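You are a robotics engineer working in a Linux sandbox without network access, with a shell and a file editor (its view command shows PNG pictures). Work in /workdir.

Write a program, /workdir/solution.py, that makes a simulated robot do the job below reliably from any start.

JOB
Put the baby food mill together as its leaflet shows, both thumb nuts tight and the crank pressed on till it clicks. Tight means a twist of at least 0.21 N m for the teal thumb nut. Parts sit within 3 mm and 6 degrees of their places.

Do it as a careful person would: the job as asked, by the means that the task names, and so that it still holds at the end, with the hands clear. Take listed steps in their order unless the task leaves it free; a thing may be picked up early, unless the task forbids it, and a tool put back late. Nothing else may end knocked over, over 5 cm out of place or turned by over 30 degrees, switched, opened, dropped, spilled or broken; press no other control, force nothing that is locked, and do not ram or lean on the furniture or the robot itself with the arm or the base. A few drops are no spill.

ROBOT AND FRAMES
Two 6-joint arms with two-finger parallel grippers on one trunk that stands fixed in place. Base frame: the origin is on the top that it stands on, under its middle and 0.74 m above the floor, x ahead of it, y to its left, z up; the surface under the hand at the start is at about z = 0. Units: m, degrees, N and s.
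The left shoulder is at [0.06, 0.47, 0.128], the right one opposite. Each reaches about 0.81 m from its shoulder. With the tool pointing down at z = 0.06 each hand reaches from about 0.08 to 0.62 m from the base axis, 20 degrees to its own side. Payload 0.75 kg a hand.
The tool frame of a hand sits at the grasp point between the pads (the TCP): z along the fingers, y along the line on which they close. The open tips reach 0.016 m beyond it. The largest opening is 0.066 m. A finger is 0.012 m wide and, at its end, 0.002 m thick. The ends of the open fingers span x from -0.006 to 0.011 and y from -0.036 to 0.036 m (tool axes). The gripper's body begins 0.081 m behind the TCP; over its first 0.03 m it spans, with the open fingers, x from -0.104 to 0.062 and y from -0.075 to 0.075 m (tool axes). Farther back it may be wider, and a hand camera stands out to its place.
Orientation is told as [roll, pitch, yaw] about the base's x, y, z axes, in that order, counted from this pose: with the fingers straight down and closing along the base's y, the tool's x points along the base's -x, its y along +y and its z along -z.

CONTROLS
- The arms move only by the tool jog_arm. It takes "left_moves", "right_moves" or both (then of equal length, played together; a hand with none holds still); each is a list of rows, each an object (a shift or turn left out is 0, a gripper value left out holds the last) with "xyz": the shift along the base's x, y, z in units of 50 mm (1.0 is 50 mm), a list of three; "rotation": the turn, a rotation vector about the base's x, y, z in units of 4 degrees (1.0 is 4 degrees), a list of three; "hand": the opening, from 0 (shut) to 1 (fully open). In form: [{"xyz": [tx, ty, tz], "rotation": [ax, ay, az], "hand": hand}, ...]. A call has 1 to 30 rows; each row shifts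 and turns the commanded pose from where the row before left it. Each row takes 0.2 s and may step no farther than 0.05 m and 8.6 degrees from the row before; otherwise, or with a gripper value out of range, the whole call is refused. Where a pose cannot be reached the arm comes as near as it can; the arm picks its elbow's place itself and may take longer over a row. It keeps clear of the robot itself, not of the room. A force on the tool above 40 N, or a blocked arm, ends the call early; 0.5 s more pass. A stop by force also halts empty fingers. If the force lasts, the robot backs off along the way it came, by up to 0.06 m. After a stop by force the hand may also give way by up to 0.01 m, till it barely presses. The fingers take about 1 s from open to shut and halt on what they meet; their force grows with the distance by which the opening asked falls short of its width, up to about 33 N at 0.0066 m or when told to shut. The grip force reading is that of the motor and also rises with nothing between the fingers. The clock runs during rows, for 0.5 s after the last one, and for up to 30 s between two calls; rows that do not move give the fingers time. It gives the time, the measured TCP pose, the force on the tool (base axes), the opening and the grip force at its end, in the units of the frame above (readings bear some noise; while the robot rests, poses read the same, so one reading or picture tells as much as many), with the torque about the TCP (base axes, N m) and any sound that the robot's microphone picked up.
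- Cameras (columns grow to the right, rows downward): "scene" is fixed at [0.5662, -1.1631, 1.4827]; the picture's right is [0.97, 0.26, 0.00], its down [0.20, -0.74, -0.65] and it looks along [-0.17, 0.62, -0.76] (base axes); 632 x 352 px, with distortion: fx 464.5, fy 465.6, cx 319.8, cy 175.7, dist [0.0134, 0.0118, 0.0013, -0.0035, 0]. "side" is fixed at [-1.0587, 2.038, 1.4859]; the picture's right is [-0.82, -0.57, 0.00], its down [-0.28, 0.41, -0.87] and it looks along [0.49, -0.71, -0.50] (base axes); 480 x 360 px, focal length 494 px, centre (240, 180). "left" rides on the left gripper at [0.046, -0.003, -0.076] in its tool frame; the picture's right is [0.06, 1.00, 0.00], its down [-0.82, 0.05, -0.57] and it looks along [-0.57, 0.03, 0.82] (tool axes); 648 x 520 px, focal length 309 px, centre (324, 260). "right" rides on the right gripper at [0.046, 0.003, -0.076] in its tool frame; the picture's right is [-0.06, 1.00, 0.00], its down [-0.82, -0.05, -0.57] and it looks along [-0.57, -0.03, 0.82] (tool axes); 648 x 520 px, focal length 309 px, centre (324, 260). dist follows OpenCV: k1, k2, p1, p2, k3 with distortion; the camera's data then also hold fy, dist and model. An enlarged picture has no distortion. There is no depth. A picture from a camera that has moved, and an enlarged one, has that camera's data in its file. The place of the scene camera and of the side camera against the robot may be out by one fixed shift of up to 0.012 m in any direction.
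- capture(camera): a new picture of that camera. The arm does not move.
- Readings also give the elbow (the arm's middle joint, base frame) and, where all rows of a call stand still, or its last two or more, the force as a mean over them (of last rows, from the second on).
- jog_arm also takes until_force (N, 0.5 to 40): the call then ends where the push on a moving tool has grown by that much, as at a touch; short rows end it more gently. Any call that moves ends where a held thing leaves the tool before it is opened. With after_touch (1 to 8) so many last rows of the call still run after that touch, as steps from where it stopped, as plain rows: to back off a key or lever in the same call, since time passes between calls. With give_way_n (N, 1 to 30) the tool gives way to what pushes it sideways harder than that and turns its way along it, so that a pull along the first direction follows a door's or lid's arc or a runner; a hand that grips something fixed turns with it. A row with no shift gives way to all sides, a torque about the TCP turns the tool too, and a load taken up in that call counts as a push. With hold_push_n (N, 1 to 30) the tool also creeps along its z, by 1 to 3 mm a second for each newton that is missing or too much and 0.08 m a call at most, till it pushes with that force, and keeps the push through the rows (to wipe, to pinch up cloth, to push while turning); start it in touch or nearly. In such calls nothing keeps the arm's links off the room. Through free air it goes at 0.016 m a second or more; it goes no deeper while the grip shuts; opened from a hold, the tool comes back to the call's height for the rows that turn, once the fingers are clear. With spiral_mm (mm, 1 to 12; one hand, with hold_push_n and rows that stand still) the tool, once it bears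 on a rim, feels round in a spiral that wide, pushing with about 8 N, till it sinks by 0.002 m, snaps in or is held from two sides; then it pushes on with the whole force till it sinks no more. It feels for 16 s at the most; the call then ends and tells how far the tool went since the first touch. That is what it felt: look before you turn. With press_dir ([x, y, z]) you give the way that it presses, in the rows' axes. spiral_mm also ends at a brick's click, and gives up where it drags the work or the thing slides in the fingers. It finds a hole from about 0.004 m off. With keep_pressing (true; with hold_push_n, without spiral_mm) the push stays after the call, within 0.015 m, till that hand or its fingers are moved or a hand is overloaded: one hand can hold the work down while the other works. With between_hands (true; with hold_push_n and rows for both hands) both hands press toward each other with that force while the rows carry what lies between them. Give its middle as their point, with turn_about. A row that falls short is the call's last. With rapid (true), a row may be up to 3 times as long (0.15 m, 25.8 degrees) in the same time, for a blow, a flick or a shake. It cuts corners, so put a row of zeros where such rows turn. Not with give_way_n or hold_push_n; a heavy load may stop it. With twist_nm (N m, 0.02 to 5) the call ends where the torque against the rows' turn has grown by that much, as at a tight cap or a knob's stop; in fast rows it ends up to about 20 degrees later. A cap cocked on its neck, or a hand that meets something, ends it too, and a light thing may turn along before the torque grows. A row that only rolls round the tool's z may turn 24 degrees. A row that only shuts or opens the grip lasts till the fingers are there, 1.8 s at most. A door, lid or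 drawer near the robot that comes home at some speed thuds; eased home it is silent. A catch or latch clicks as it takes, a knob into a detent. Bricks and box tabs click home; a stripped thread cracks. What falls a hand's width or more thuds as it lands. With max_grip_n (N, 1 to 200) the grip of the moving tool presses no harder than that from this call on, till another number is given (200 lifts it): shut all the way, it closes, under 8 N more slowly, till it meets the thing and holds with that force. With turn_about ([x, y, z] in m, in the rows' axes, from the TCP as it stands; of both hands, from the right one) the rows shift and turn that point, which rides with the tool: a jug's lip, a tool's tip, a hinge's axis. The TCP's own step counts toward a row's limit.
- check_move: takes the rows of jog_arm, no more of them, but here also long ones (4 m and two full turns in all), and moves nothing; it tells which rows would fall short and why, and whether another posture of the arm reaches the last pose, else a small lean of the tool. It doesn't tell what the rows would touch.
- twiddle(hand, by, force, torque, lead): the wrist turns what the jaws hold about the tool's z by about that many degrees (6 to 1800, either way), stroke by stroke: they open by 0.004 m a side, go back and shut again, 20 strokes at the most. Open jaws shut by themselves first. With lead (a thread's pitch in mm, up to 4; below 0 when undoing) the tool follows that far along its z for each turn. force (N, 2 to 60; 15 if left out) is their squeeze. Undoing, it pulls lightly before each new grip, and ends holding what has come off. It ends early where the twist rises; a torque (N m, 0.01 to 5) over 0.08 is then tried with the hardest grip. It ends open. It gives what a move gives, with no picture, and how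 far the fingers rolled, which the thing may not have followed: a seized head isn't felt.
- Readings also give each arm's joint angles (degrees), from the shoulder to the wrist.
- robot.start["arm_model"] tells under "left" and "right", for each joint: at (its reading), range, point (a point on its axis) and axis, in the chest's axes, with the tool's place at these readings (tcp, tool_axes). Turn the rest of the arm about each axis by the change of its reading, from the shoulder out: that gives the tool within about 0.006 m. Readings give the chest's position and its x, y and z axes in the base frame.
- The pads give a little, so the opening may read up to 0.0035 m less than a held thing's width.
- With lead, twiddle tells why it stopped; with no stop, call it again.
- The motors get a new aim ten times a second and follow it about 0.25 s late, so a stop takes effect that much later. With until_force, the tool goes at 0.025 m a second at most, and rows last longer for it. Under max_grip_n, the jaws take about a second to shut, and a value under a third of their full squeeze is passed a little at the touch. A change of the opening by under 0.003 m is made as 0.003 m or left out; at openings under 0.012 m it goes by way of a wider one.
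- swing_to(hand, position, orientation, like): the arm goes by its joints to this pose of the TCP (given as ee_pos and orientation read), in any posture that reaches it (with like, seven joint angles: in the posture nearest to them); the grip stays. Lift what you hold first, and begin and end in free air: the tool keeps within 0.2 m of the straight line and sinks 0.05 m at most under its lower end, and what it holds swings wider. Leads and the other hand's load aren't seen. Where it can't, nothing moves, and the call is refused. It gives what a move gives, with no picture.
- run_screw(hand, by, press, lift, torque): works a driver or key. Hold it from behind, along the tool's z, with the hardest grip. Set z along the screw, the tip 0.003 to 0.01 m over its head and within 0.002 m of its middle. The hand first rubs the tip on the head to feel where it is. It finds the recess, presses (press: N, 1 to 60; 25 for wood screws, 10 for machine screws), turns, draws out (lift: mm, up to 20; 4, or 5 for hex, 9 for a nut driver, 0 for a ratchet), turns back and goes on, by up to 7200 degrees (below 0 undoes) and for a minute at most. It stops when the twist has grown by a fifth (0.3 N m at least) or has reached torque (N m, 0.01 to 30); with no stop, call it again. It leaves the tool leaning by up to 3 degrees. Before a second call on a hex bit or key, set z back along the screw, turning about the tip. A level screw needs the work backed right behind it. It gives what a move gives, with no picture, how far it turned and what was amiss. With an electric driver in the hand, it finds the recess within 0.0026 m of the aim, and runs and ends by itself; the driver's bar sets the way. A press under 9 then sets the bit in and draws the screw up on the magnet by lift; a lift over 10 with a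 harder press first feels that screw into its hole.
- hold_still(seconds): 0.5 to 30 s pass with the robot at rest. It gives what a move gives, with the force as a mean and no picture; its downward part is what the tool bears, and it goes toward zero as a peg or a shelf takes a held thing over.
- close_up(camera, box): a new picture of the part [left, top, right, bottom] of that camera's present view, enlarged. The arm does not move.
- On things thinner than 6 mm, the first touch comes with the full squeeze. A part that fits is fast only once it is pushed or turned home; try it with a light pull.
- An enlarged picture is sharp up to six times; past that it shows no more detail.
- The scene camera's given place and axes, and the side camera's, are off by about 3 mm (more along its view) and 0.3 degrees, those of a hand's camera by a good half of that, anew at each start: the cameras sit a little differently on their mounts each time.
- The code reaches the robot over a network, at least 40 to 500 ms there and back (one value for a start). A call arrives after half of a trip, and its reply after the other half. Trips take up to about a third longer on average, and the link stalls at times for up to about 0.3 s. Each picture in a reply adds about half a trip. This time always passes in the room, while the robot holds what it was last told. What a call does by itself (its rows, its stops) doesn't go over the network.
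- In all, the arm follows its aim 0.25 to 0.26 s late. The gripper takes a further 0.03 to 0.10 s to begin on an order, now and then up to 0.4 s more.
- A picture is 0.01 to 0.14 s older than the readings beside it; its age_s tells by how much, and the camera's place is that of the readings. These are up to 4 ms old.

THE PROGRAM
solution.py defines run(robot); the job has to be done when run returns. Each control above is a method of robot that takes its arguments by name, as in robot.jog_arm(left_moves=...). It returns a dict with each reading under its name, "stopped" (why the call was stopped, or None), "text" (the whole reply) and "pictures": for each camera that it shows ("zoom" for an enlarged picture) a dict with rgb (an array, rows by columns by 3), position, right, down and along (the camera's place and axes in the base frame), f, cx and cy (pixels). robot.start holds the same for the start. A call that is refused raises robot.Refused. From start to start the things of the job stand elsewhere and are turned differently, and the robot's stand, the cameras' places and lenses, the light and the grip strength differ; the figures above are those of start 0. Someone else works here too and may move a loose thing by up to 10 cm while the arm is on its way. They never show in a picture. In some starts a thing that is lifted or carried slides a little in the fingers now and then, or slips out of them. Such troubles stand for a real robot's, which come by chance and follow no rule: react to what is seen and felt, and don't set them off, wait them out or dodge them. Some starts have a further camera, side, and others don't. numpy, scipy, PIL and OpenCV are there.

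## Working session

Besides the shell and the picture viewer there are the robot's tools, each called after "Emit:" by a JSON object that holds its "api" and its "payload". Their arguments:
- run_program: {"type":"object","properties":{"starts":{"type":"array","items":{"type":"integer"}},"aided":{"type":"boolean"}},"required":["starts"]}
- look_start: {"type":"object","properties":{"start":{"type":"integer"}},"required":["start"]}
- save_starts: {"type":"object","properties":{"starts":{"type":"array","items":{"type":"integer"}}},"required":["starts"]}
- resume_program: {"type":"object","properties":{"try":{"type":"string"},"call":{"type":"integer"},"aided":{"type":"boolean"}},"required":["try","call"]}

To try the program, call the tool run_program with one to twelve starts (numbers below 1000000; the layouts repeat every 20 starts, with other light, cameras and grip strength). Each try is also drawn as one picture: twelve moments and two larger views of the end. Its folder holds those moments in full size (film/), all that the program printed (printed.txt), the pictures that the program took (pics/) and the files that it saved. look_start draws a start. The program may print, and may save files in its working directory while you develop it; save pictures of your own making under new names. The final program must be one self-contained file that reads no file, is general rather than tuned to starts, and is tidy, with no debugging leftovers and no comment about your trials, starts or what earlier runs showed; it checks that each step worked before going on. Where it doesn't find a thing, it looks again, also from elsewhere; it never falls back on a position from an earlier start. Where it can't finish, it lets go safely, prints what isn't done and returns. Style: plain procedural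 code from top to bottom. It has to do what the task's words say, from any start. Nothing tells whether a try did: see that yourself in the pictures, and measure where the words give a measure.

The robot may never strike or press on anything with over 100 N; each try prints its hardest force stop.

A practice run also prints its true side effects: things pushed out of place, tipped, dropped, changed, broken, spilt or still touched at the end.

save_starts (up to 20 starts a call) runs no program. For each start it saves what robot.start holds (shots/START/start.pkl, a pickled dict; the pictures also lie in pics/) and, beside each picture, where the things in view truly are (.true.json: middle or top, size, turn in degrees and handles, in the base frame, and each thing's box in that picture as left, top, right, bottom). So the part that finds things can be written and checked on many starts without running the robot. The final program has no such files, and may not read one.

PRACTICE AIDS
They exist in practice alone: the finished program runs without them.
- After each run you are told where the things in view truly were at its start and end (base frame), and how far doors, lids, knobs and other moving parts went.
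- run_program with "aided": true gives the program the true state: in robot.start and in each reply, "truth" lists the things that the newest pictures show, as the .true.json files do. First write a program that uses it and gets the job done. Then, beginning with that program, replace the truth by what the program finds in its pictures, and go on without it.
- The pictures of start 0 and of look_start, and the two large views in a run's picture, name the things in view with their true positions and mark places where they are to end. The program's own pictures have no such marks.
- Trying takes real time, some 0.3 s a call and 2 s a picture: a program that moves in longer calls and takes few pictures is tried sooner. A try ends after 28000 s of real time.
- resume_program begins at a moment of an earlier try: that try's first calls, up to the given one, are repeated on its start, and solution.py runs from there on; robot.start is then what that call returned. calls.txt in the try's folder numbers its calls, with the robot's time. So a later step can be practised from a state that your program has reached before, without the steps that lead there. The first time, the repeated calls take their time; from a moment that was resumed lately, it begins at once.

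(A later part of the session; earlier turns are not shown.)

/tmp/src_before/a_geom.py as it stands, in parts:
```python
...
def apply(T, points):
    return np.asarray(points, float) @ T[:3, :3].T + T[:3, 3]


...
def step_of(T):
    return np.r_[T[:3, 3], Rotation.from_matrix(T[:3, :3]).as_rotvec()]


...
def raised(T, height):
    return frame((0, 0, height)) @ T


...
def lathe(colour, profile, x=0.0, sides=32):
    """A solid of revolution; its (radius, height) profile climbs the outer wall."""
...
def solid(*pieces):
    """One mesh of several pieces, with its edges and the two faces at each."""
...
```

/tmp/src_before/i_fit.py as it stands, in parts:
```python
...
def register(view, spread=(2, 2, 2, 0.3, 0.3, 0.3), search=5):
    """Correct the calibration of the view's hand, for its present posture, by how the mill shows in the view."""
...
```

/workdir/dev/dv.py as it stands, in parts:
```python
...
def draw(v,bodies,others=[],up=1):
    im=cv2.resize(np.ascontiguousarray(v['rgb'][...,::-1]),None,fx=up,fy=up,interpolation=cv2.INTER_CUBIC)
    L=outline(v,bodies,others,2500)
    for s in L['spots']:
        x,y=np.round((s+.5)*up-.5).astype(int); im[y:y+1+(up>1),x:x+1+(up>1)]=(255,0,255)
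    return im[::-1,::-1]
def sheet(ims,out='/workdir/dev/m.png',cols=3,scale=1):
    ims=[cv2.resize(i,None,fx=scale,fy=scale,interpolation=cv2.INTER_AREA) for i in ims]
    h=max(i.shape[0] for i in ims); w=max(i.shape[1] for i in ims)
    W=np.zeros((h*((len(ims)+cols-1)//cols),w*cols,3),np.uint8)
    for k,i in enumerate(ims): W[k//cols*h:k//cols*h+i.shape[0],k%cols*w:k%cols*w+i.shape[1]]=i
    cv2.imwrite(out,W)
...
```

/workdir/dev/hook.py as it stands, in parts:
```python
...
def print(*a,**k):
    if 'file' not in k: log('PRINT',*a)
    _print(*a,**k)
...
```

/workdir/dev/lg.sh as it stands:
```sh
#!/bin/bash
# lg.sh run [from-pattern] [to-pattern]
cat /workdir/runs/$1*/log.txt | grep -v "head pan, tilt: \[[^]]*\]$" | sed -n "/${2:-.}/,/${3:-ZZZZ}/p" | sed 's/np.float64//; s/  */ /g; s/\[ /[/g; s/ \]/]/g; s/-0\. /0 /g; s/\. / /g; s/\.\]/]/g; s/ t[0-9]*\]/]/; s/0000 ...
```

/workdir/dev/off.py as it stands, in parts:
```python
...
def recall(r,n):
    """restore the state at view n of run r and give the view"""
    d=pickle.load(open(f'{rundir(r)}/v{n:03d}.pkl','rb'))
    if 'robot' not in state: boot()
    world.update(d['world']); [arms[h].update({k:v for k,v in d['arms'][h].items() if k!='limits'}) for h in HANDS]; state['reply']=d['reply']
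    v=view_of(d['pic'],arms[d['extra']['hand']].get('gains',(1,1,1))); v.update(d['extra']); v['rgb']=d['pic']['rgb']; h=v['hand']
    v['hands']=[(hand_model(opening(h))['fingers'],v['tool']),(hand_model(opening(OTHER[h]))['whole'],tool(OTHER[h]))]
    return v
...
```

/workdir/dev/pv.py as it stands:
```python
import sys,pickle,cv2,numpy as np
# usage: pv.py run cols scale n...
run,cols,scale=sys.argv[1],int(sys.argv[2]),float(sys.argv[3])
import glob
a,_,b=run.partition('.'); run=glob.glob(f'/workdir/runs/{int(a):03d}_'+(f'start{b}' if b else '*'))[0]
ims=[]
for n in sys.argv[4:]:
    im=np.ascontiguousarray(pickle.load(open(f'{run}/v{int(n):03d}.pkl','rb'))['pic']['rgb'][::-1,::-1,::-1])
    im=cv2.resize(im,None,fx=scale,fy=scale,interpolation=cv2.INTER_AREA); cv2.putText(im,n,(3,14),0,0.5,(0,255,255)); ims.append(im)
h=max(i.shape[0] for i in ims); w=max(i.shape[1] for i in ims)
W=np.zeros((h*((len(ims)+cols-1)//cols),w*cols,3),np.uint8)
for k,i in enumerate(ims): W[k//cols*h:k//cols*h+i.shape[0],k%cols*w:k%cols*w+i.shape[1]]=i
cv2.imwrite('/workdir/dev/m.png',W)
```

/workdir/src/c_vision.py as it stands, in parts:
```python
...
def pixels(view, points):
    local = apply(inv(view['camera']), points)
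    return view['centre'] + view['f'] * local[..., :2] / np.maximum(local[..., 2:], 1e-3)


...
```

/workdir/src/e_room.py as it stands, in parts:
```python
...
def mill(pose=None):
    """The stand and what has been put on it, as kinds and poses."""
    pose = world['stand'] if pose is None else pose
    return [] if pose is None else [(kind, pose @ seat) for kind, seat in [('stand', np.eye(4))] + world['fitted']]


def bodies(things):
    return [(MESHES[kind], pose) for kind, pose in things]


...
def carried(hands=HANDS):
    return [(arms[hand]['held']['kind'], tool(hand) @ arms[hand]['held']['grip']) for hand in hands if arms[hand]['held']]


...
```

```bash
cd /workdir; dev/lg.sh 047_start66 "MARK bridge" "MARK nut2" | grep -v "^\[c[0-9]* v[0-9]*\] \(roll\|grip\|register\)" | head -120 | cut -c1-140
```

```text
[c229 v96] MARK bridge
[c232 v97] inspect bridge True 0.92 [268 -184 10] up [0.01 -0.02 1]
[c232 v97] plan_for bridge direct ('right', 4.7, 'w', 16, 36, 'tilt', 25, [-22.5, 0.0, 4.8])
[c235 v98] sharpen 0.94 [267.6 -182.9 9.6] [0 -0.02 1]
[c236 v98] glide r [-0.5 -0.5 -2.7 -0.1 0 0.1] F [0 1 0]
[c237 v99] sharpen 0.92 [267.6 -183 9.7] [0 -0.01 1]
[c238 v99] glide r [-0.1 0.3 0.1 0 -0.2 0] F [-1 0 1]
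[c240 v99] glide r [0.6 -0.1 2 0.1 -0.3 -0.1] F [1 1 -2]
[c241 v100] load 0.91 slid [-0.2 0.7 0.1 -0.3 -0.2 0.7] at [254.2 -37.8 31.3 -0.1 0.1 179.7]
[c243 v101] load 0.86 slid [0 0.1 0.2 -0.2 0 -0.1] at [0 -0.9 182.7 -0.1 -0.2 -179.8]
[c247 v104] load 0.86 slid [-0.1 0 -1 0.2 -0.8 -0.2] at [0.9 -1.9 184.5 -1.1 0.4 -179.7]
[c248 v104] glide r [0.6 -0.2 1.2 0.1 -0.1 -0.3] F [-1 -2 -3]
[c250 v106] load 0.86 slid [0.5 0 0 0.5 0.5 -0.2] at [0.2 -0.9 161 1.4 0.7 -179.8]
[c251 v106] glide r [-0.2 0.1 3.2 0.1 -0.1 -0] F [0 0 -2]
[c252 v106] glide r [-0.2 -0.1 2.7 -0.1 0 0] F [2 3 1]
[c253 v106] glide r [0.1 -0.1 -2.8 -0.2 0 0.1] F [1 1 3]
[c257 v106] glide r [0.5 0 -7.1 -0.8 0.2 0.3] F [-4 -8 9]
[c258 v106] glide r [-0.4 -0.3 -0.1 -0.1 0.1 0.1] F [1 3 1]
[c260 v108] load 0.83 slid [0.3 -0.2 -0.4 0.5 0.2 -0.6] at [0 0.7 163.3 0.4 1.1 -179.7]
[c261 v108] glide r [0.6 -0.5 -1.3 0 0.2 0] F [0 1 -0]
[c262 v108] glide r [-0.1 -0.1 1.1 0 0.1 -0] F [0 0 -1]
[c263 v108] glide r [0 0.1 -2.7 -0.2 0.1 0] F [-1 -3 4]
[c267 v108] glide r [0.1 0.7 -7.5 -0.6 0.1 0.1] F [-4 -11 7]
[c268 v108] glide r [-0.8 0 -0.6 0 0.2 -0.1] F [1 0 -1]
[c270 v110] load 0.84 slid [0.7 0.2 0.4 -0.6 0.2 0.2] at [0.9 0.5 162.6 0.3 -0.7 -179.8]
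[c271 v110] glide r [-0.2 0.2 0.2 0.1 0.1 -0.1] F [2 1 4]
[c272 v110] glide r [0.3 1.2 1.3 0.1 0 0.1] F [-1 -1 -2]
[c273 v110] glide r [0.2 0.6 -2.2 -0.2 0 -0.1] F [-1 -2 4]
[c277 v110] glide r [0.3 0.7 -7.2 -0.4 0.2 -0.1] F [-4 -10 9]
[c278 v110] glide r [-0.5 -0.5 -0.5 -0.1 0.2 -0] F [3 4 1]
[c278 v110] !! insert the bridge does not go into its place
[c278 v110] PRINT Trying again: the bridge does not go into its place.
[c281 v111] load 0.9 slid [-1.3 -0.4 0.5 -0.9 1 0.5] at [-39.5 -172.9 19.7 0.9 -1.3 -165.1]
[c285 v111] glide r [-1.3 -3 1.1 -0.6 0.2 0.4] F [0 0 1]
[c286 v111] glide r [-0.5 -0.8 -0.6 -0.2 0 0.2] F [1 1 1]
[c288 v111] glide r [-0.6 -0.3 3.8 0.2 0.2 0.1] F [0 2 -0]
[c291 v112] inspect bridge True 0.73 [131 104 5] up [0 0.01 1]
[c291 v112] plan_for bridge direct ('left', 1.9, 'w', 16, 36, 'tilt', 8, [23.5, 0.0, 4.5])
[c294 v113] sharpen 0.94 [130.8 103.6 4.8] [-0.01 0 1]
[c295 v113] glide l [-0.2 0.3 -0.9 0.1 0.1 -0] F [-1 0 0]
[c296 v114] sharpen 0.94 [130.8 103.8 5.1] [-0.01 0.01 1]
[c297 v114] glide l [-0.3 0.4 -0.7 0.2 0 -0.1] F [0 0 -0]
[c299 v114] glide l [0.2 -0.6 0.6 -0.2 -0.1 0.3] F [0 0 -1]
[c300 v115] load 0.95 slid [0.4 0.2 0.3 -0.8 -0.2 -0] at [-33.8 -172.6 28.3 0.6 0.4 -165.5]
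[c302 v116] load 0.99 slid [-0.2 -0.4 -0.3 -0.6 0.2 0.1] at [0.1 1 179.7 -0.7 0.8 -179.8]
[c306 v119] load 0.89 slid [0.5 -0.1 -1.2 0.8 -0.1 -0.1] at [0.7 -0.4 181.2 0.4 0.1 179.9]
[c310 v119] glide l [-0.7 0.9 -0.2 0.4 0.1 -0.2] F [0 0 0]
[c312 v121] load 0.92 slid [0 0.3 0 0 0.1 0] at [0.8 1.2 162.6 0.6 0 -180]
[c313 v121] glide l [-0.3 -0.2 -1.3 0 0.2 0.2] F [0 2 -1]
[c314 v121] glide l [-0.1 0.9 -1.8 0 -0.1 0.1] F [1 -1 -0]
[c315 v121] glide l [0.9 0.2 -2 0 -0.2 0.2] F [-1 1 0]
[c316 v121] glide l [0.5 0.5 -1.3 0.1 0.1 0.3] F [-1 0 -2]
[c320 v121] glide l [0.4 1 -2.2 0.1 0.1 0.3] F [-2 2 4]
[c322 v123] load 0.91 slid [-0.2 0.3 0.2 -0.3 -0.1 0] at [1.6 -0.3 130.2 -0.3 -0.7 179.6]
[c324 v123] glide l [0.7 0.5 0.6 -0.1 0 0.1] F [-1 1 -2]
[c326 v125] sight_at_mill bridge 2 0.93 share 0.93 [1.6 -0.2 129.8 -0.6 -1.7 179.6] True
[c326 v125] MARK nut
[c329 v126] inspect nut True 0.94 [338 -184 13] up [-0.01 0.01 1]
[c329 v126] plan_for nut direct ('right', 5.0, 'w', 29, 49, 'tilt', 0, [-2.2, -1.2, 5.0])
[c332 v127] sharpen 0.97 [338 -184.3 12.6] [0 0 1]
[c333 v127] glide r [-1.8 -0.4 0.5 0.1 0.1 0] F [0 1 -0]
[c334 v128] sharpen 0.95 [338.1 -184.4 12.1] [0 -0.01 1]
[c337 v128] glide r [0 -0.5 -0.9 0.3 -0.2 -0.1] F [1 0 -1]
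[c339 v128] glide r [-0.2 -0.1 2 0 -0.1 -0.3] F [2 0 -2]
[c340 v129] load 0.92 slid [-0.8 0.8 -0.2 0 0 -0] at [254.9 33.5 32.3 -0.8 -0.2 97.4]
[c342 v130] load 0.9 slid [-0.2 -0.2 0.1 0 0 -0] at [71.4 -1 169.4 0.3 0 90.1]
[c346 v133] load 0.81 slid [1 -0.1 -1.9 0 0 0] at [72.9 -3.5 171.1 0.9 0 90]
[c350 v133] glide r [-0.1 0.2 -1.2 0 0.2 -0] F [1 0 2]
[c352 v135] load 0.84 slid [-0.1 0.1 1 0 0 0] at [71.9 0.2 159.1 0.3 -0.1 89.9]
[c354 v135] glide r [0 -0.4 -3.8 -0.5 0.4 0.1] F [-2 -3 2]
[c358 v135] glide r [-1 -0.9 -6.3 -0.9 0.5 0.2] F [0 -1 9]
[c359 v135] glide r [-0.2 -0.7 2.6 0.1 -0.2 -0.1] F [0 0 -0]
[c361 v137] load 0.63 slid [0 -0.2 -0.6 0.8 4.5 0.7] at [72.2 -0.5 156.9 -5.2 0.6 89.3]
[c365 v137] glide r [0.2 0.2 0 0.4 -0.3 -0] F [1 0 -2]
[c367 v139] load 0.72 slid [0.8 -0.1 -1.8 1.8 6.2 -0.1] at [73.6 -1.3 159.7 -7.6 -0.2 89.5]
[c371 v139] glide r [0 1.9 2.2 0.8 -0.2 0.1] F [1 2 -1]
[c373 v141] load 0.83 slid [-0.3 -0.1 0.5 0 0 -0] at [73.8 0.5 156.1 -0.9 -0.5 89.5]
[c374 v141] glide r [-0.3 -0.1 0.7 0 -0.2 0] F [2 5 0]
[c376 v143] load 0.82 slid [-0.1 0.4 0.3 0 0 -0] at [71.4 0.2 157.5 -0.1 0.2 89.5]
[c380 v143] glide r [-0.5 -0.7 -4.9 -0.6 0.3 -0] F [0 -2 5]
[c381 v143] glide r [-0.7 -0.4 -1.5 -0.2 0.1 0.1] F [1 3 1]
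[c383 v145] load 0.73 slid [-0.4 -0.3 0.3 0 0 -0] at [71.5 1.1 160.4 0.3 0 89.3]
[c387 v145] glide r [-0.2 -0.1 -0.1 0 0.2 0] F [1 3 0]
[c389 v147] load 0.74 slid [-0.1 -0.4 -0.1 0 0 -0] at [72.1 0.5 158.7 0.2 -0.1 89.4]
[c390 v147] glide r [0 0.5 -3.9 -0.1 0.1 0] F [0 0 2]
[c394 v147] glide r [-0.7 0.4 -5.7 -0.4 0.3 0.2] F [0 -3 7]
[c395 v147] glide r [0 0.6 0.4 0.1 0 0.2] F [2 4 0]
[c395 v147] !! insert the nut does not go into its place
[c395 v147] PRINT Trying again: the nut does not go into its place.
[c398 v148] load 0.85 slid [-1.7 0.6 2.5 -0.3 7.6 0.4] at [234.9 -205.4 23.5 -10 -0.3 135]
[c399 v148] glide r [1.2 0.6 0.4 -0.1 -0.1 -0.1] F [1 1 -1]
[c400 v148] glide r [0.6 0.7 -0.8 -0.2 0.1 -0.1] F [0 -2 -0]
[c402 v148] glide r [0.2 1.6 0.2 0 0 -0.1] F [0 0 -2]
[c405 v149] inspect nut True 0.95 [338 -245 13] up [-0.01 -0.01 1]
[c405 v149] plan_for nut direct ('right', 5.0, 'w', 29, 49, 'tilt', 0, [-2.2, -1.2, 5.0])
[c408 v150] sharpen 1.0 [337.6 -244.2 12.7] [0 0.01 1]
[c409 v150] glide r [-0.1 -0.2 -1.9 0 0 -0.2] F [0 0 0]
[c410 v151] sharpen 0.96 [338 -244.5 12.1] [0 -0.01 1]
[c412 v151] glide r [0.7 -0.5 -0.3 0.1 0.3 0.1] F [-1 1 0]
[c414 v151] glide r [1.2 -0.5 1.5 0.1 -0.1 0.1] F [2 0 -2]
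[c415 v152] load 0.91 slid [0.8 1 0.5 0 0 -0] at [315.8 31.8 32.2 -0.6 0.1 92.9]
[c417 v153] load 0.83 slid [-0.3 -0.2 0 0 0 -0] at [70.8 -1.5 172.2 0.2 -0.1 150]
[c421 v156] load 0.67 slid [0.8 0.5 -2 0 0 0] at [72.9 -2.8 172.6 0.9 -0.4 149.6]
[c424 v156] glide r [0.2 -0.3 -1.1 -0.3 0.3 0] F [-1 -4 -1]
[c426 v158] load 0.65 slid [0.3 -0.4 -0.8 0 0 -0] at [72.2 -0.2 160.1 0.6 -0.3 149.4]
[c430 v158] glide r [0.1 0.1 -4.9 -0.5 0.3 0.1] F [-1 -5 7]
[c431 v158] glide r [0.9 0.9 -4.2 -0.2 0.1 0] F [0 -1 -0]
[c433 v160] load 0.63 slid [-0.3 0 0.8 0 0 -0] at [72.5 -1 162.8 0.3 -0.1 149.3]
[c435 v160] glide r [0.6 0.1 -0.4 -0.1 0.1 0] F [-2 -2 -2]
[c437 v162] load 0.65 slid [0.1 -0.3 -0.3 0 0 -0] at [72.4 -0.2 159.3 0 -0.1 149.3]
[c441 v162] glide r [-0.3 0.5 -4.6 -0.3 0.3 0.1] F [-2 -4 6]
[c442 v162] glide r [-0.2 -0.6 -0.1 0.1 0 0.1] F [-1 -3 -2]
[c444 v164] load 0.64 slid [-0.2 0.6 -0.2 0 0 0] at [71.2 -0.3 159.1 -0.1 0 149.3]
[c448 v164] glide r [0.8 -0.1 -4.5 -0.5 0.3 0] F [0 1 10]
[c449 v164] glide r [1.3 -0.3 0.1 -0.1 0 0] F [0 -1 -1]
[c449 v164] !! insert the nut does not go into its place
[c449 v164] PRINT Trying again: the nut does not go into its place.
[c452 v165] load 0.89 slid [-1 -0.3 2.2 0 0 0] at [161.2 -173.2 21 -0.9 0.3 135.1]
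[c453 v165] glide r [-0.6 -0.7 -0.6 0.1 0.2 -0] F [0 1 1]
[c454 v165] glide r [-0.5 -1.2 -1.1 0 0 0] F [0 0 -0]
```

```bash
cd /workdir; dev/lg.sh 047_start66 "c454 v165" | grep -E "load|sight|PRINT|MARK|nut_h|tighten|plan_for|glide.*F \[.* (1[0-9]|[6-9])\]" | head -60 | cut -c1-130; echo; dev/lg.sh 047_start66 "MARK hopper" "MARK bridge" | grep -E "sight"; echo; dev/lg.sh 047_start68 "MARK hopper" "MARK crank" | grep -E "sight|PRINT|MARK|nut_h|tighten|plan_for" | cut -c1-130
```

```text
[c459 v166] plan_for nut direct ('right', 5.0, 'w', 29, 49, 'tilt', 0, [-0.6, -2.4, 5.0])
[c471 v169] load 0.92 slid [-0.2 0.6 0 0 0 -0] at [159.4 -174 27.4 0.5 -1.4 89.4]
[c473 v170] load 0.88 slid [0.2 -0.6 0 0 0 -0] at [72.1 -0.1 171.1 0 -0.1 75]
[c477 v173] load 0.77 slid [1.5 0.4 -2.9 0 0 0] at [74.1 -3.1 173.8 0.6 0 74.8]
[c483 v175] load 0.72 slid [-0.2 0.1 0.5 0 0 -0] at [73 -0.3 157.8 -0.3 -0.1 74.6]
[c490 v177] load 0.69 slid [0.9 0.3 -0.1 0 0 -0] at [73.6 -1.7 149.8 0 0.1 74.4]
[c494 v179] sight_at_mill nut 2 0.85 share 0.85 [74 -1.9 149.7 -0.9 -1.1 73.6] True
[c504 v182] nut_height 6.0 0.94
[c512 v183] nut_height 6.8 0.92
[c521 v184] nut_height 6.9 0.95
[c530 v185] nut_height 5.7 0.93
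[c537 v186] nut_height 4.9 0.93
[c544 v187] nut_height 3.8 0.9
[c552 v188] nut_height 2.8 0.95
[c559 v189] nut_height 1.7 0.96
[c569 v190] nut_height 0.9 0.98
[c604 v190] tighten True -0.02
[c607 v190] MARK nut2
[c610 v191] plan_for nut DETOUR ('right', 0.2, 'w', 29, 49, 'tilt', 0, [-0.6, -2.4, 5.0])
[c621 v194] load 0.89 slid [0 0.1 0.3 0 0 -0] at [235.6 -206.1 29.1 0.1 -0.3 94.2]
[c623 v195] load 0.9 slid [-0.1 0.1 0.1 0 0 -0] at [85.5 -143.5 20 0.1 -0.1 89.7]
[c629 v196] plan_for nut direct ('left', 0.1, 'w', 29, 49, 'tilt', 0, [0.0, 2.5, 5.0])
[c639 v199] load 0.93 slid [-0.1 0.5 0.1 0 0 0] at [86.9 -141.4 29.2 -0.1 0.3 90.2]
[c641 v200] load 0.94 slid [-0.1 -0.1 -0.1 0 0 -0] at [-70.7 0.7 165.8 0.3 0.4 120.3]
[c645 v203] load 0.73 slid [-0.1 0 0.2 0 0 -0] at [-69.8 -0.2 166.9 0.9 0.3 120.3]
[c650 v205] load 0.72 slid [0.2 0 0.2 0 0 -0] at [-72.5 -0.4 156.4 0.4 0.7 120.5]
[c654 v207] load 0.67 slid [0 0 0.3 0 0 -0] at [-70 -0.8 149.2 -0.3 -0.6 120.4]
[c658 v209] sight_at_mill nut 2 0.7 share 0.7 [-70.2 -1.2 149.3 -0.8 1.1 121.2] True
[c669 v212] nut_height 9.0 0.95
[c676 v213] nut_height 8.3 0.96
[c683 v214] nut_height 6.8 0.94
[c690 v215] nut_height 5.6 0.92
[c697 v216] nut_height 4.8 0.98
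[c705 v217] nut_height 4.3 0.99
[c712 v218] nut_height 3.1 0.98
[c719 v219] nut_height 2.3 0.98
[c746 v219] tighten True 0.0
[c749 v219] MARK crank
[c752 v220] plan_for crank DETOUR ('left', 8.2, 'w', 23, 43, 'tilt', 90, [-0.9, -5.9, 11.5])
[c762 v223] load 0.94 slid [0.1 -0.2 0.8 1.1 -0.2 0.5] at [-430.5 -97.1 38.9 61.4 73.2 68.6]
[c764 v224] load 0.98 slid [-0.1 -0.1 -0.2 -0.4 -0.2 -0.1] at [-98.5 -220 34.9 60.6 76.8 69]
[c772 v225] plan_for crank direct ('left', 9.6, 'w', 16, 36, 'tilt', 45, [36.1, -1.1, 33.9])
[c781 v227] glide l [0.1 0.7 -1.9 0 0 0.2] F [1 -6 7]
[c784 v228] load 0.88 slid [0.6 -0.2 -0.2 1.2 -0.3 -0.7] at [-98.6 -221.8 41 59.4 82.3 69.8]
[c786 v229] load 0.82 slid [0.2 0 -1.1 -0.5 -1.2 0.1] at [0.9 0.5 181.2 0 -1.6 120]
[c790 v232] load 0.62 slid [1.7 -0.2 -4.1 -0.6 -4.9 0.4] at [4.5 3.7 181.8 -1.8 -7 118.6]
[c794 v234] load 0.68 slid [-0.7 0.3 1.7 -0.5 5.1 -1] at [0.3 -0.5 164.9 3.1 5.1 120.1]
[c797 v236] load 0.66 slid [-0.2 0.5 0.1 0.2 -0.8 0.3] at [1.9 -0.6 162.3 -0.4 -0.6 120]
[c805 v238] load 0.73 slid [0.1 -0.7 0.3 -0.6 1.5 0.1] at [0.9 -0.1 147.2 1 1.1 120.4]
[c809 v240] sight_at_mill crank 2 0.68 share 0.68 [1.2 0.2 147.3 -0.8 -1.8 119.1] True
[c818 v241] PRINT The mill is put together.

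[c114 v48] sight_at_mill hopper 2 0.86 share 0.86 [0.8 -0.2 73.6 -0.2 -0.5 179.7] True
[c152 v64] sight_at_mill sieve 2 0.68 share 0.68 [1.3 -0.4 78.8 0 -0.2 104.3] True
[c185 v78] sight_at_mill paddle 2 0.53 share 0.4 [0.2 -0.1 82.9 1.3 -0.1 -179.8] True
[c229 v96] sight_at_mill sleeve 2 0.52 share 0.11 [-0.9 0.7 104.1 0 -0.4 104.8] True

[c83 v34] MARK hopper
[c86 v35] plan_for hopper direct ('left', 0.4, 'w', 21, 41, 'tilt', 0, [72.0, 0.0, 42.0])
[c119 v48] sight_at_mill hopper 2 0.83 share 0.83 [0.8 -0.4 73.3 0 -0.8 179.3] True
[c119 v48] MARK sieve
[c122 v49] plan_for sieve direct ('right', 7.9, 'w', 14, 34, 'tilt', 16, [0.2, 0.4, 10.6])
[c161 v66] sight_at_mill sieve 2 0.51 share 0.06 [0.8 -0.2 78.2 3.1 0.4 104.6] True
[c161 v66] MARK paddle
[c164 v67] plan_for paddle direct ('right', 2.5, 'w', 8, 28, 'tilt', 35, [3.0, -1.7, 40.1])
[c200 v82] sight_at_mill paddle 2 0.62 share 0.62 [1 -0.3 82.6 0.9 0.5 -179.2] True
[c200 v82] MARK sleeve
[c203 v83] plan_for sleeve direct ('right', 2.6, 'w', 18, 38, 'tilt', 25, [2.4, 0.7, 9.6])
[c238 v96] sight_at_mill sleeve 2 0.66 share 0.66 [-0.8 0.6 103.6 0.2 -1.2 135.8] True
[c238 v96] MARK bridge
[c241 v97] plan_for bridge direct ('right', 4.3, 'w', 16, 36, 'tilt', 25, [-22.5, 0.0, 4.8])
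[c291 v114] PRINT Trying again: the bridge does not go into its place.
[c292 v114] PRINT While clearing the hands: the right hand finds no free way.
[c302 v116] plan_for bridge direct ('right', 5.2, 'w', 16, 36, 'tilt', 25, [22.5, 0.0, 4.8])
[c362 v135] sight_at_mill bridge 2 0.83 share 0.83 [0.8 -0.9 129.8 -1.9 0.7 -0] True
[c362 v135] MARK nut
[c366 v136] plan_for nut direct ('right', 4.0, 'w', 29, 49, 'tilt', 0, [-0.6, -2.4, 5.0])
[c414 v151] PRINT Trying again: the nut does not go into its place.
[c424 v153] plan_for nut direct ('right', 4.0, 'w', 29, 49, 'tilt', 0, [-0.6, -2.4, 5.0])
[c469 v166] PRINT Trying again: the nut does not go into its place.
[c479 v168] plan_for nut direct ('right', 4.0, 'w', 29, 49, 'tilt', 0, [-0.6, -2.4, 5.0])
[c524 v185] sight_at_mill nut 2 0.89 share 0.89 [73.5 -1.5 149 0.5 0 -2.1] True
[c533 v188] nut_height 6.8 0.87
[c540 v189] nut_height 6.0 0.94
[c547 v190] nut_height 5.0 0.95
[c556 v191] nut_height 4.1 0.9
[c564 v192] nut_height 3.0 0.97
[c571 v193] nut_height 2.2 0.97
[c578 v194] nut_height 0.8 0.95
[c585 v195] nut_height 0.1 0.93
[c617 v195] tighten True 0.03
[c620 v195] MARK nut2
[c623 v196] plan_for nut DETOUR ('right', 0.1, 'w', 29, 49, 'tilt', 0, [-1.8, -1.8, 5.0])
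[c642 v201] plan_for nut direct ('left', 0.1, 'w', 29, 49, 'tilt', 0, [-0.6, 2.4, 5.0])
[c679 v216] sight_at_mill nut 2 0.71 share 0.71 [-70.5 -1.7 150.3 0.2 0.9 120.6] True
[c691 v219] nut_height 8.7 0.82
[c698 v220] nut_height 8.1 0.92
[c705 v221] nut_height 7.1 0.87
[c712 v222] nut_height 6.3 0.96
[c719 v223] nut_height 5.1 0.95
[c726 v224] nut_height 3.8 0.98
[c733 v225] nut_height 2.9 1.0
[c740 v226] nut_height 1.7 0.99
[c764 v226] tighten True 0.02
[c767 v226] MARK crank
```

```bash
cd /workdir; python dev/pv.py 47.66 4 0.55 106 110 123 125 135 137 147 162
```

```text
(no output)
```

View /workdir/dev/m.png

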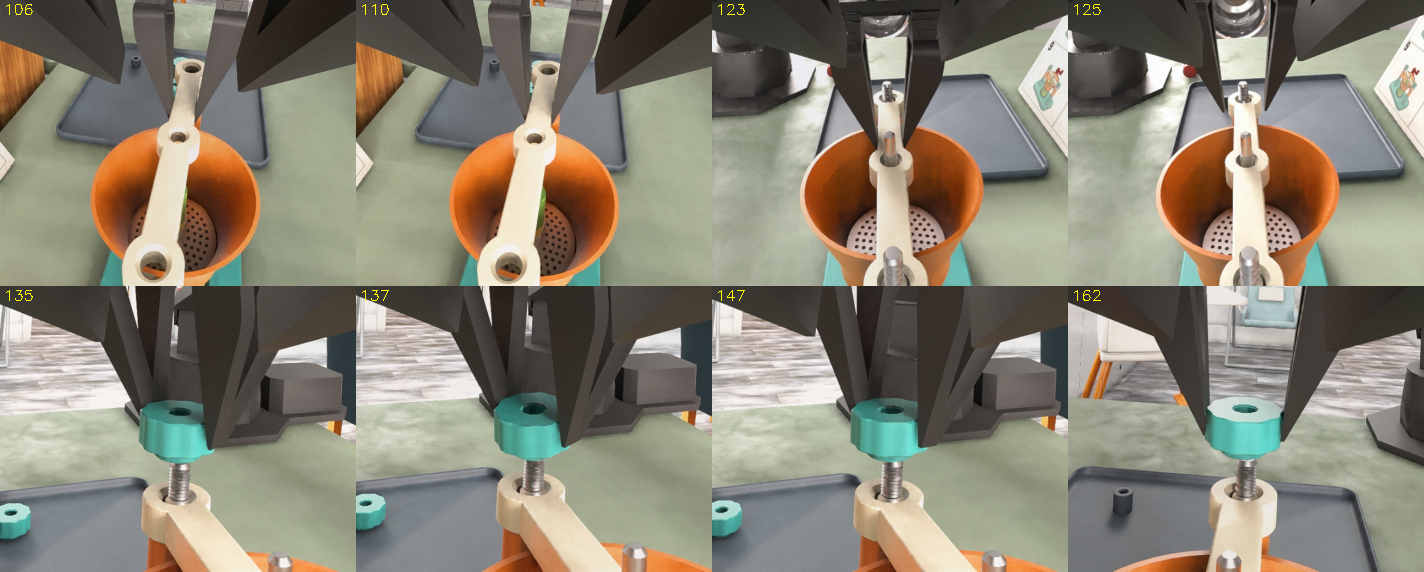

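```bash
cd /workdir; cat > dev/u8.py <<'EOF'
exec(open('/workdir/dev/off.py').read())
ims=[]
for r,ns,x in (('47.66',(134,135,161,162),72),('47.68',(143,144,158,159),72)):
  for i,n in enumerate(ns):
    v=recall(r,n); h=v['hand']
    register(v) if not arms[h]['held'] is None else register(v,(0.5,0.5,0.5,0.1,0.1,0.1),2)
    post=(solid(lathe('steel',[(0,139),(4.9,139),(4.9,139.5),(3.85,140.5),(3.85,152.5),(3,154),(0,154)],x,16)),world['stand'])
    print(r,n,h,v['f'],v['camera'][:3,3],v['camera'][:3,2],[(k,(s[:3,3]*1000).round(1).tolist()) for k,s in world['fitted'] if k in('hopper','bridge')])
    im=draw(v,bodies(mill()+carried()),v['hands'],3); c=(v['size']-1-pixels(v,apply(world['stand'],(x*MM,0,0.148))))*3; R=int(0.028*3*v['f']/np.linalg.norm(v['camera'][:3,3]-apply(world['stand'],(x*MM,0,0.148))))
    im=cv2.getRectSubPix(np.ascontiguousarray(im),(2*R,2*R),tuple(map(float,c))); ims.append(cv2.resize(im,(380,380),interpolation=cv2.INTER_AREA))
sheet(ims,cols=4)
EOF
timeout 300 python dev/u8.py
```

```text
47.66 134 right 309.4 [ 0.26 -0.02  0.26] [ 0.51  0.26 -0.82] [('hopper', [0.8, -0.2, 73.6]), ('bridge', [1.6, -0.2, 129.8])]
47.66 135 left 1007.5 [0.39 0.2  0.24] [-0.35 -0.94  0.02] [('hopper', [0.8, -0.2, 73.6]), ('bridge', [1.6, -0.2, 129.8])]
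47.66 161 right 309.4 [ 0.3  -0.04  0.26] [ 0.05  0.57 -0.82] [('hopper', [0.8, -0.2, 73.6]), ('bridge', [1.6, -0.2, 129.8])]
47.66 162 left 993.1 [0.29 0.21 0.24] [ 0.07 -1.    0.02] [('hopper', [0.8, -0.2, 73.6]), ('bridge', [1.6, -0.2, 129.8])]
47.68 143 left 1005.5 [0.38 0.19 0.24] [-0.36 -0.93  0.02] [('hopper', [0.8, -0.4, 73.3]), ('bridge', [0.8, -0.9, 129.8])]
47.68 144 right 309.4 [ 0.27 -0.03  0.25] [ 0.43  0.38 -0.81] [('hopper', [0.8, -0.4, 73.3]), ('bridge', [0.8, -0.9, 129.8])]
47.68 158 left 309.4 [0.38 0.19 0.24] [-0.36 -0.93  0.02] [('hopper', [0.8, -0.4, 73.3]), ('bridge', [0.8, -0.9, 129.8])]
47.68 159 right 309.4 [ 0.25 -0.01  0.27] [ 0.57  0.12 -0.81] [('hopper', [0.8, -0.4, 73.3]), ('bridge', [0.8, -0.9, 129.8])]
```

View /workdir/dev/m.png

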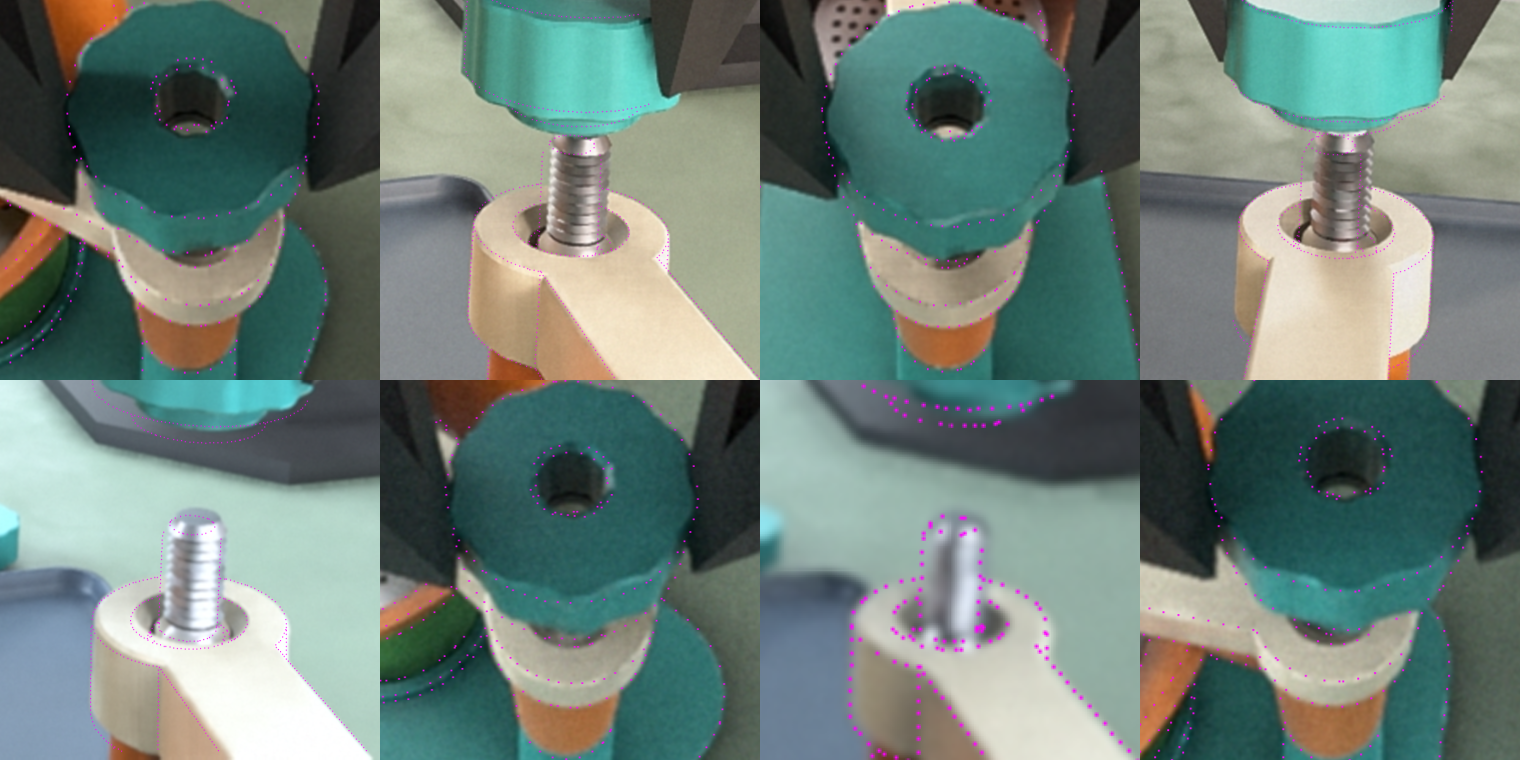

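```bash
cd /workdir; cat > dev/u9.py <<'EOF'
import glob,re,numpy as np,os,sys
np.set_printoptions(precision=1,suppress=True,linewidth=170)
D={}
for d in sorted(sum((glob.glob(f'/workdir/runs/{r}*') for r in sys.argv[1:]),[])):
    h=None; row=[]; retry={}
    for l in open(d+'/log.txt'):
        m=re.search(r"plan_for (\w+) \w+ \('(\w+)'",l)
        if m: h=m[2]; k=m[1]
        m=re.search(r'sight_at_mill (\w+) .*\[(.*?)\] True',l)
        if m:
            x=np.array(m[2].split(),float); kk=m[1]+('2' if x[0]<-50 else ''); D.setdefault((kk,h),[]).append(x[:3])
            if m[1] in('hopper','bridge','nut'): row.append(f'{kk[0]}{h[0]}{x[:3]}')
        m=re.search(r'glide . \[(.*?)\]',l)
        if m and float(m[1].split()[2])<-4.5: retry[k]=retry.get(k,0)+1
    print(os.path.basename(d),*row,retry)
for k,x in sorted(D.items()): print(k,len(x),np.mean(x,0),np.std(x,0))
EOF
python dev/u9.py 047 038 | sed 's/  */ /g; s/\[ /[/g'
```

```text
038_start41 hl[0.3 0.6 73. ] br[-0.6 -0.1 129.6] nr[71.9 -0.4 148.8] nl[-72.2 -1.2 149.8] {}
038_start42 hl[0.3 -0.1 73. ] {}
038_start43 hl[1.1 -0.1 73. ] br[-0.4 -0.3 129.5] nr[71.8 -0.5 148.9] nl[-71.6 -1.6 149.6] {'nut': 1}
038_start44 hl[0.4 0. 73.3] br[-0.5 0.4 129.6] nr[71.8 -0.1 149.1] nl[-72.9 0.5 149.5] {}
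038_start47 hl[-0.6 0. 73.2] br[-0.6 0.2 129.5] nr[71.7 -0.5 149.1] nl[-72.2 -0.9 149. ] {'crank': 1}
038_start48 hl[0.1 -0.4 73.3] br[-0. -1.1 129.8] nr[72.6 -1.8 149.2] nl[-71.4 -1.3 149.8] {'bridge': 2, 'nut': 1, 'crank': 9}
038_start49 hl[0.1 -0.2 73.6] br[-0.1 -0.4 129.9] nr[72.3 -1.2 149.4] nl[-71.8 -1.5 149.9] {}
038_start50 hl[0.5 0.3 73.1] br[0.4 -0.2 129.3] nr[72.7 -1. 148.7] nl[-71.1 -1.4 149.6] {}
038_start52 hl[0.8 -0.4 73.3] br[-0.4 -0.9 129.8] nr[72. -1.7 149.4] nl[-71.7 -2. 149.3] {}
038_start53 hl[0.3 0.2 73.5] br[0.1 0.3 129.5] nr[72.7 -0.3 149.1] nl[-71.4 -0.6 149.5] {}
038_start55 hl[0.5 -0.1 72.9] br[-0.3 0.1 129.1] nr[72.3 -1. 148.8] {}
038_start57 hl[0.7 0.1 73.6] br[0.1 -0.1 130.1] nr[72.8 -0.5 148.9] nl[-71. -1. 150.2] {}
047_start60 hl[0.7 0.5 73.3] br[0.3 0.2 129.5] nr[71.7 0.7 149.4] nl[-72.3 -0.1 149.1] {'bridge': 1, 'nut': 1}
047_start62 hl[-0.1 0. 73.3] br[-0.2 0.1 129.5] nr[72.7 -0.1 149.1] nl[-71.6 -0.6 149.4] {}
047_start65 hl[0.6 -0.1 72.5] br[-0.2 -0.1 128.7] nr[72.2 -1.6 148.1] nl[-72. -1.1 148.7] {}
047_start66 hl[0.8 -0.2 73.6] bl[1.6 -0.2 129.8] nr[74. -1.9 149.7] nl[-70.2 -1.2 149.3] {'bridge': 3, 'nut': 6}
047_start68 hl[0.8 -0.4 73.3] br[0.8 -0.9 129.8] nr[73.5 -1.5 149. ] nl[-70.5 -1.7 150.3] {'bridge': 5, 'nut': 8}
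047_start71 hl[0.3 0.1 72.9] br[0.6 0.3 129.2] nr[73.3 0.3 148.4] nl[-70.7 -0.9 149.8] {}
047_start74 hl[0.2 0.3 73.2] br[0. -0.2 129.8] nr[72.6 -0.1 148.6] nl[-71.6 0.7 148.8] {'bridge': 1}
047_start75 hl[0.4 -0. 72.7] br[-0.6 -0.4 128.9] nr[71.7 -1.2 148.5] nl[-72.5 -1.8 149. ] {}
047_start76 hl[0.3 0.1 73.1] br[0.4 -0.2 129.6] nr[72.6 -0.8 148.8] nl[-71.8 -1.4 149.6] {}
047_start77 hl[0.9 0.1 73.3] {}
047_start78 hl[0.2 0. 73.5] br[-0.4 -0.7 130. ] nr[71.9 -1.1 149.4] nl[-72.3 -1.5 150. ] {}
047_start79 hl[1. -0.5 73.3] br[-0.1 -0.5 129.7] nr[72.9 -1.3 149.4] nl[-71.3 -2.1 149.7] {'nut': 1}
('bridge', 'left') 1 [1.6 -0.2 129.8] [0. 0. 0.]
('bridge', 'right') 21 [-0.1 -0.2 129.5] [0.4 0.4 0.3]
('crank', 'left') 19 [0.6 0.1 146.5] [0.7 0.8 0.6]
('crank', 'right') 3 [0.6 0.4 146.2] [0.6 0.3 0.2]
('cup', 'left') 26 [1.3 0.7 17.5] [0.6 0.5 0.2]
('hopper', 'left') 24 [0.4 -0. 73.2] [0.4 0.3 0.3]
('nut', 'right') 22 [72.4 -0.8 149. ] [0.6 0.7 0.4]
('nut2', 'left') 21 [-71.6 -1.1 149.5] [0.7 0.7 0.4]
('paddle', 'right') 24 [0.6 0.3 82.3] [0.9 0.7 0.3]
('sieve', 'right') 29 [0.6 0.2 78.7] [0.8 0.6 0.7]
('sleeve', 'right') 37 [0.1 -0.2 103.3] [0.8 1. 0.4]
```

```bash
cd /workdir; cat > dev/u10.py <<'EOF'
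import re
exec(open('/workdir/dev/off.py').read())
P=lambda xs:solid(*[lathe('steel', [(0, 129), (4.9, 129), (4.9, 139.5), (3.85, 140.5), (3.85, 152.5), (3, 154), (0, 154)], x, 16) for x in xs])
E={}
for d in sorted(glob.glob('/workdir/runs/047*')+glob.glob('/workdir/runs/038*')):
    r=os.path.basename(d); r=f"{int(r[:3])}.{r.split('start')[1]}"; L=open(d+'/log.txt').read().split('MARK ')[1:]; row=[]
    for part in L:
        k=part.split()[0]
        if k not in('nut','nut2','bridge'): continue
        m=re.findall(r'sight_at_mill \w+ .*\[(.*?)\] True',part)
        if not m: continue
        fin=np.array(m[-1].split(),float)[:2]; x={'nut':72,'nut2':-72,'bridge':0}[k]
        for mm in re.finditer(r' v(\d+) t\d+\] load .* at \[(.*?)\]',part):
            at=np.array(mm[2].split(),float); n=int(mm[1])
            if abs(at[0]-x)<6 and at[2]>155 and os.path.exists(f'{d}/v{n:03d}.pkl'):
                vb=recall(r,n)
                if arms[vb['hand']]['held']: continue
                va=recall(r,n-1); register(va); ba=arms[va['hand']]['base']; vb=recall(r,n); register(vb,(0.5,0.5,0.5,0.1,0.1,0.1),2)
                oth=va['hands'][:1]+bodies(carried()+mill()[1:])
                mv,s,C=fit([va,vb],[(P((x,) if x else (-72,72)),world['stand'])],oth,raised(world['stand'],0.145),(1,1,1,0.01,0.01,0.01),2.5)
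                o=step_of(inv(world['stand'])@mv@world['stand'])[:3]*1000
                br=[s_[:2,3]*1000 for n_,s_ in world['fitted'] if n_==('bridge' if x else 'hopper')][0]
                row.append(f"{k[0]} {o.round(1)} s{s:.1f} sd{(np.sqrt(np.diag(C))[:2]*1000).round(1)} fin{(fin-(x,0)).round(1)}"); E.setdefault(k,[]).append(np.r_[fin-(x,0),fin-(x,0)-o[:2],fin-(x,0)-br]); break
    print(r,' | '.join(row))
for k,e in E.items(): print(k,np.mean(e,0),np.std(e,0))
EOF
timeout 550 python dev/u10.py | sed 's/  */ /g; s/\[ /[/g'
```

```text
38.41 b [-0.1 -0.4 0.1] s0.9 sd[0.2 0.3] fin[-0.6 -0.1] | n [-0.1 -0. 0.5] s0.9 sd[0.7 0.4] fin[-0.1 -0.4] | n [0. -0.7 1.7] s0.8 sd[0.7 0.4] fin[-0.2 -1.2]
38.42 
38.43 b [0. 0. 0.] s0.0 sd[1. 1.] fin[-0.4 -0.3] | n [-0.5 -0.6 0.6] s0.5 sd[0.5 0.3] fin[-0.2 -0.5] | n [0.4 -0.8 1.4] s0.7 sd[0.7 0.4] fin[0.4 -1.6]
38.44 b [0. 0. 0.] s0.0 sd[1. 1.] fin[-0.5 0.4] | n [0.2 -0.1 0.5] s0.7 sd[0.2 0.1] fin[-0.2 -0.1] | n [-0.6 0.5 1. ] s0.8 sd[0.4 0.2] fin[-0.9 0.5]
38.47 b [-0.1 -0.1 0. ] s0.7 sd[0.2 0.1] fin[-0.6 0.2] | n [0.1 -0.4 0.3] s0.6 sd[0.4 0.3] fin[-0.3 -0.5] | n [0.4 -0.2 1.2] s0.8 sd[0.5 0.1] fin[-0.2 -0.9]
38.48 b [0.9 -0.9 0.4] s0.8 sd[0.1 0.2] fin[-0. -1.1] | n [-0.3 -1. -0.4] s0.6 sd[0.8 0.4] fin[0.6 -1.8] | n [0.6 -0.9 1.3] s0.7 sd[0.5 0.3] fin[0.6 -1.3]
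38.49 b [0. 0. 0.] s0.0 sd[1. 1.] fin[-0.1 -0.4] | n [-0.3 -0.8 1. ] s0.8 sd[0.8 0.3] fin[0.3 -1.2] | n [0.2 -0.9 1.3] s0.8 sd[0.7 0.4] fin[0.2 -1.5]
38.50 b [0. 0. 0.] s0.0 sd[1. 1.] fin[0.4 -0.2] | n [0. -0.3 0.8] s0.8 sd[0.7 0.4] fin[0.7 -1. ] | n [-1.3 -0.9 0. ] s0.8 sd[0.2 0.1] fin[0.9 -1.4]
38.52 b [0.3 -0.1 0.3] s0.9 sd[0.1 0.2] fin[-0.4 -0.9] | n [0.1 -1. 1.3] s0.8 sd[0.8 0.3] fin[0. -1.7] | n [0.5 -1.1 1.1] s0.8 sd[0.8 0.4] fin[0.3 -2. ]
38.53 b [0.8 -0.5 1.8] s1.0 sd[0.1 0.1] fin[0.1 0.3] | n [0.2 -0. 0.8] s0.8 sd[0.7 0.4] fin[0.7 -0.3] | n [0. -0.2 0.6] s0.8 sd[0.9 0.1] fin[0.6 -0.6]
38.55 b [0. 0. 0.] s0.0 sd[1. 1.] fin[-0.3 0.1] | n [-0.3 -0.5 0.4] s0.6 sd[0.7 0.4] fin[0.3 -1. ]
38.57 b [0. 0. 0.] s0.0 sd[1. 1.] fin[0.1 -0.1] | n [0.2 -0.7 1. ] s0.7 sd[0.8 0.1] fin[0.8 -0.5] | n [0.4 -0.7 1.5] s0.6 sd[0.3 0.2] fin[1. -1.]
47.60 b [0. 0. 0.] s0.0 sd[1. 1.] fin[0.3 0.2] | n [0.3 0.6 0.7] s0.8 sd[0.6 0.3] fin[-0.3 0.7] | n [0. 0. 0.8] s0.8 sd[0.7 0.4] fin[-0.3 -0.1]
47.62 b [0. 0. 0.] s0.0 sd[1. 1.] fin[-0.2 0.1] | n [-0. -0.2 0.5] s0.6 sd[0.8 0.1] fin[0.7 -0.1] | n [-0.7 -0.4 0.4] s0.7 sd[0.2 0.1] fin[0.4 -0.6]
47.65 b [0. 0. 0.] s0.0 sd[1. 1.] fin[-0.2 -0.1] | n [-0.5 -0.7 -0. ] s0.7 sd[0.8 0.4] fin[0.2 -1.6] | n [0.7 -0.6 0.6] s0.9 sd[0.5 0.2] fin[0. -1.1]
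47.66 b [0. 0. 0.] s0.0 sd[1. 1.] fin[1.6 -0.2] | n [-0.5 -0.8 0. ] s0.8 sd[0.8 0.3] fin[2. -1.9] | n [0.8 -1.1 0.2] s0.8 sd[0.2 0.1] fin[1.8 -1.2]
47.68 b [1.4 -0.2 0.4] s0.6 sd[0.1 0.3] fin[0.8 -0.9] | n [0.2 -0.8 0.9] s0.6 sd[0.8 0.3] fin[1.5 -1.5] | n [1.6 -1.4 -0.4] s0.7 sd[0.4 0.2] fin[1.5 -1.7]
47.71 b [0. 0. 0.] s0.0 sd[1. 1.] fin[0.6 0.3] | n [0.3 1.1 0.2] s0.8 sd[0.8 0.4] fin[1.3 0.3] | n [-0.1 0.3 0.6] s0.5 sd[0.5 0.3] fin[1.3 -0.9]
47.74 b [0.8 0.3 0.6] s0.9 sd[0.1 0.2] fin[0. -0.2] | n [0.4 -0.3 1.3] s0.8 sd[0.8 0.3] fin[0.6 -0.1] | n [-0.6 0.4 0.8] s0.8 sd[0.7 0.4] fin[0.4 0.7]
47.75 b [0. 0. 0.] s0.0 sd[1. 1.] fin[-0.6 -0.4] | n [-0.5 -0.5 0. ] s0.6 sd[0.7 0.4] fin[-0.3 -1.2] | n [0.2 -0.9 0.9] s0.8 sd[0.5 0.1] fin[-0.5 -1.8]
47.76 b [0. 0. 0.] s0.0 sd[1. 1.] fin[0.4 -0.2] | n [-0.6 -0.3 0.6] s0.7 sd[0.5 0.2] fin[0.6 -0.8] | n [0.4 -0.9 1.2] s0.8 sd[0.8 0.4] fin[0.2 -1.4]
47.77 
47.78 b [0.5 0.3 0.7] s0.8 sd[0.2 0.4] fin[-0.4 -0.7] | n [-0.4 -0.8 1. ] s0.8 sd[0.7 0.4] fin[-0.1 -1.1] | n [0.2 -0.6 -0.5] s0.8 sd[0.4 0.1] fin[-0.3 -1.5]
47.79 b [0. 0. 0.] s0.0 sd[1. 1.] fin[-0.1 -0.5] | n [0.7 -0.4 0.8] s0.4 sd[0.4 0.2] fin[0.9 -1.3] | n [0.7 -1.3 1.2] s0.8 sd[0.8 0.4] fin[0.7 -2.1]
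bridge [-0. -0.21 -0.21 -0.14 -0.44 -0.21] [0.52 0.4 0.58 0.42 0.54 0.32]
nut [0.44 -0.8 0.49 -0.41 0.45 -0.6 ] [0.61 0.69 0.66 0.4 0.31 0.47]
nut2 [0.38 -1.08 0.2 -0.49 0.37 -0.87] [0.66 0.72 0.75 0.36 0.38 0.55]
```

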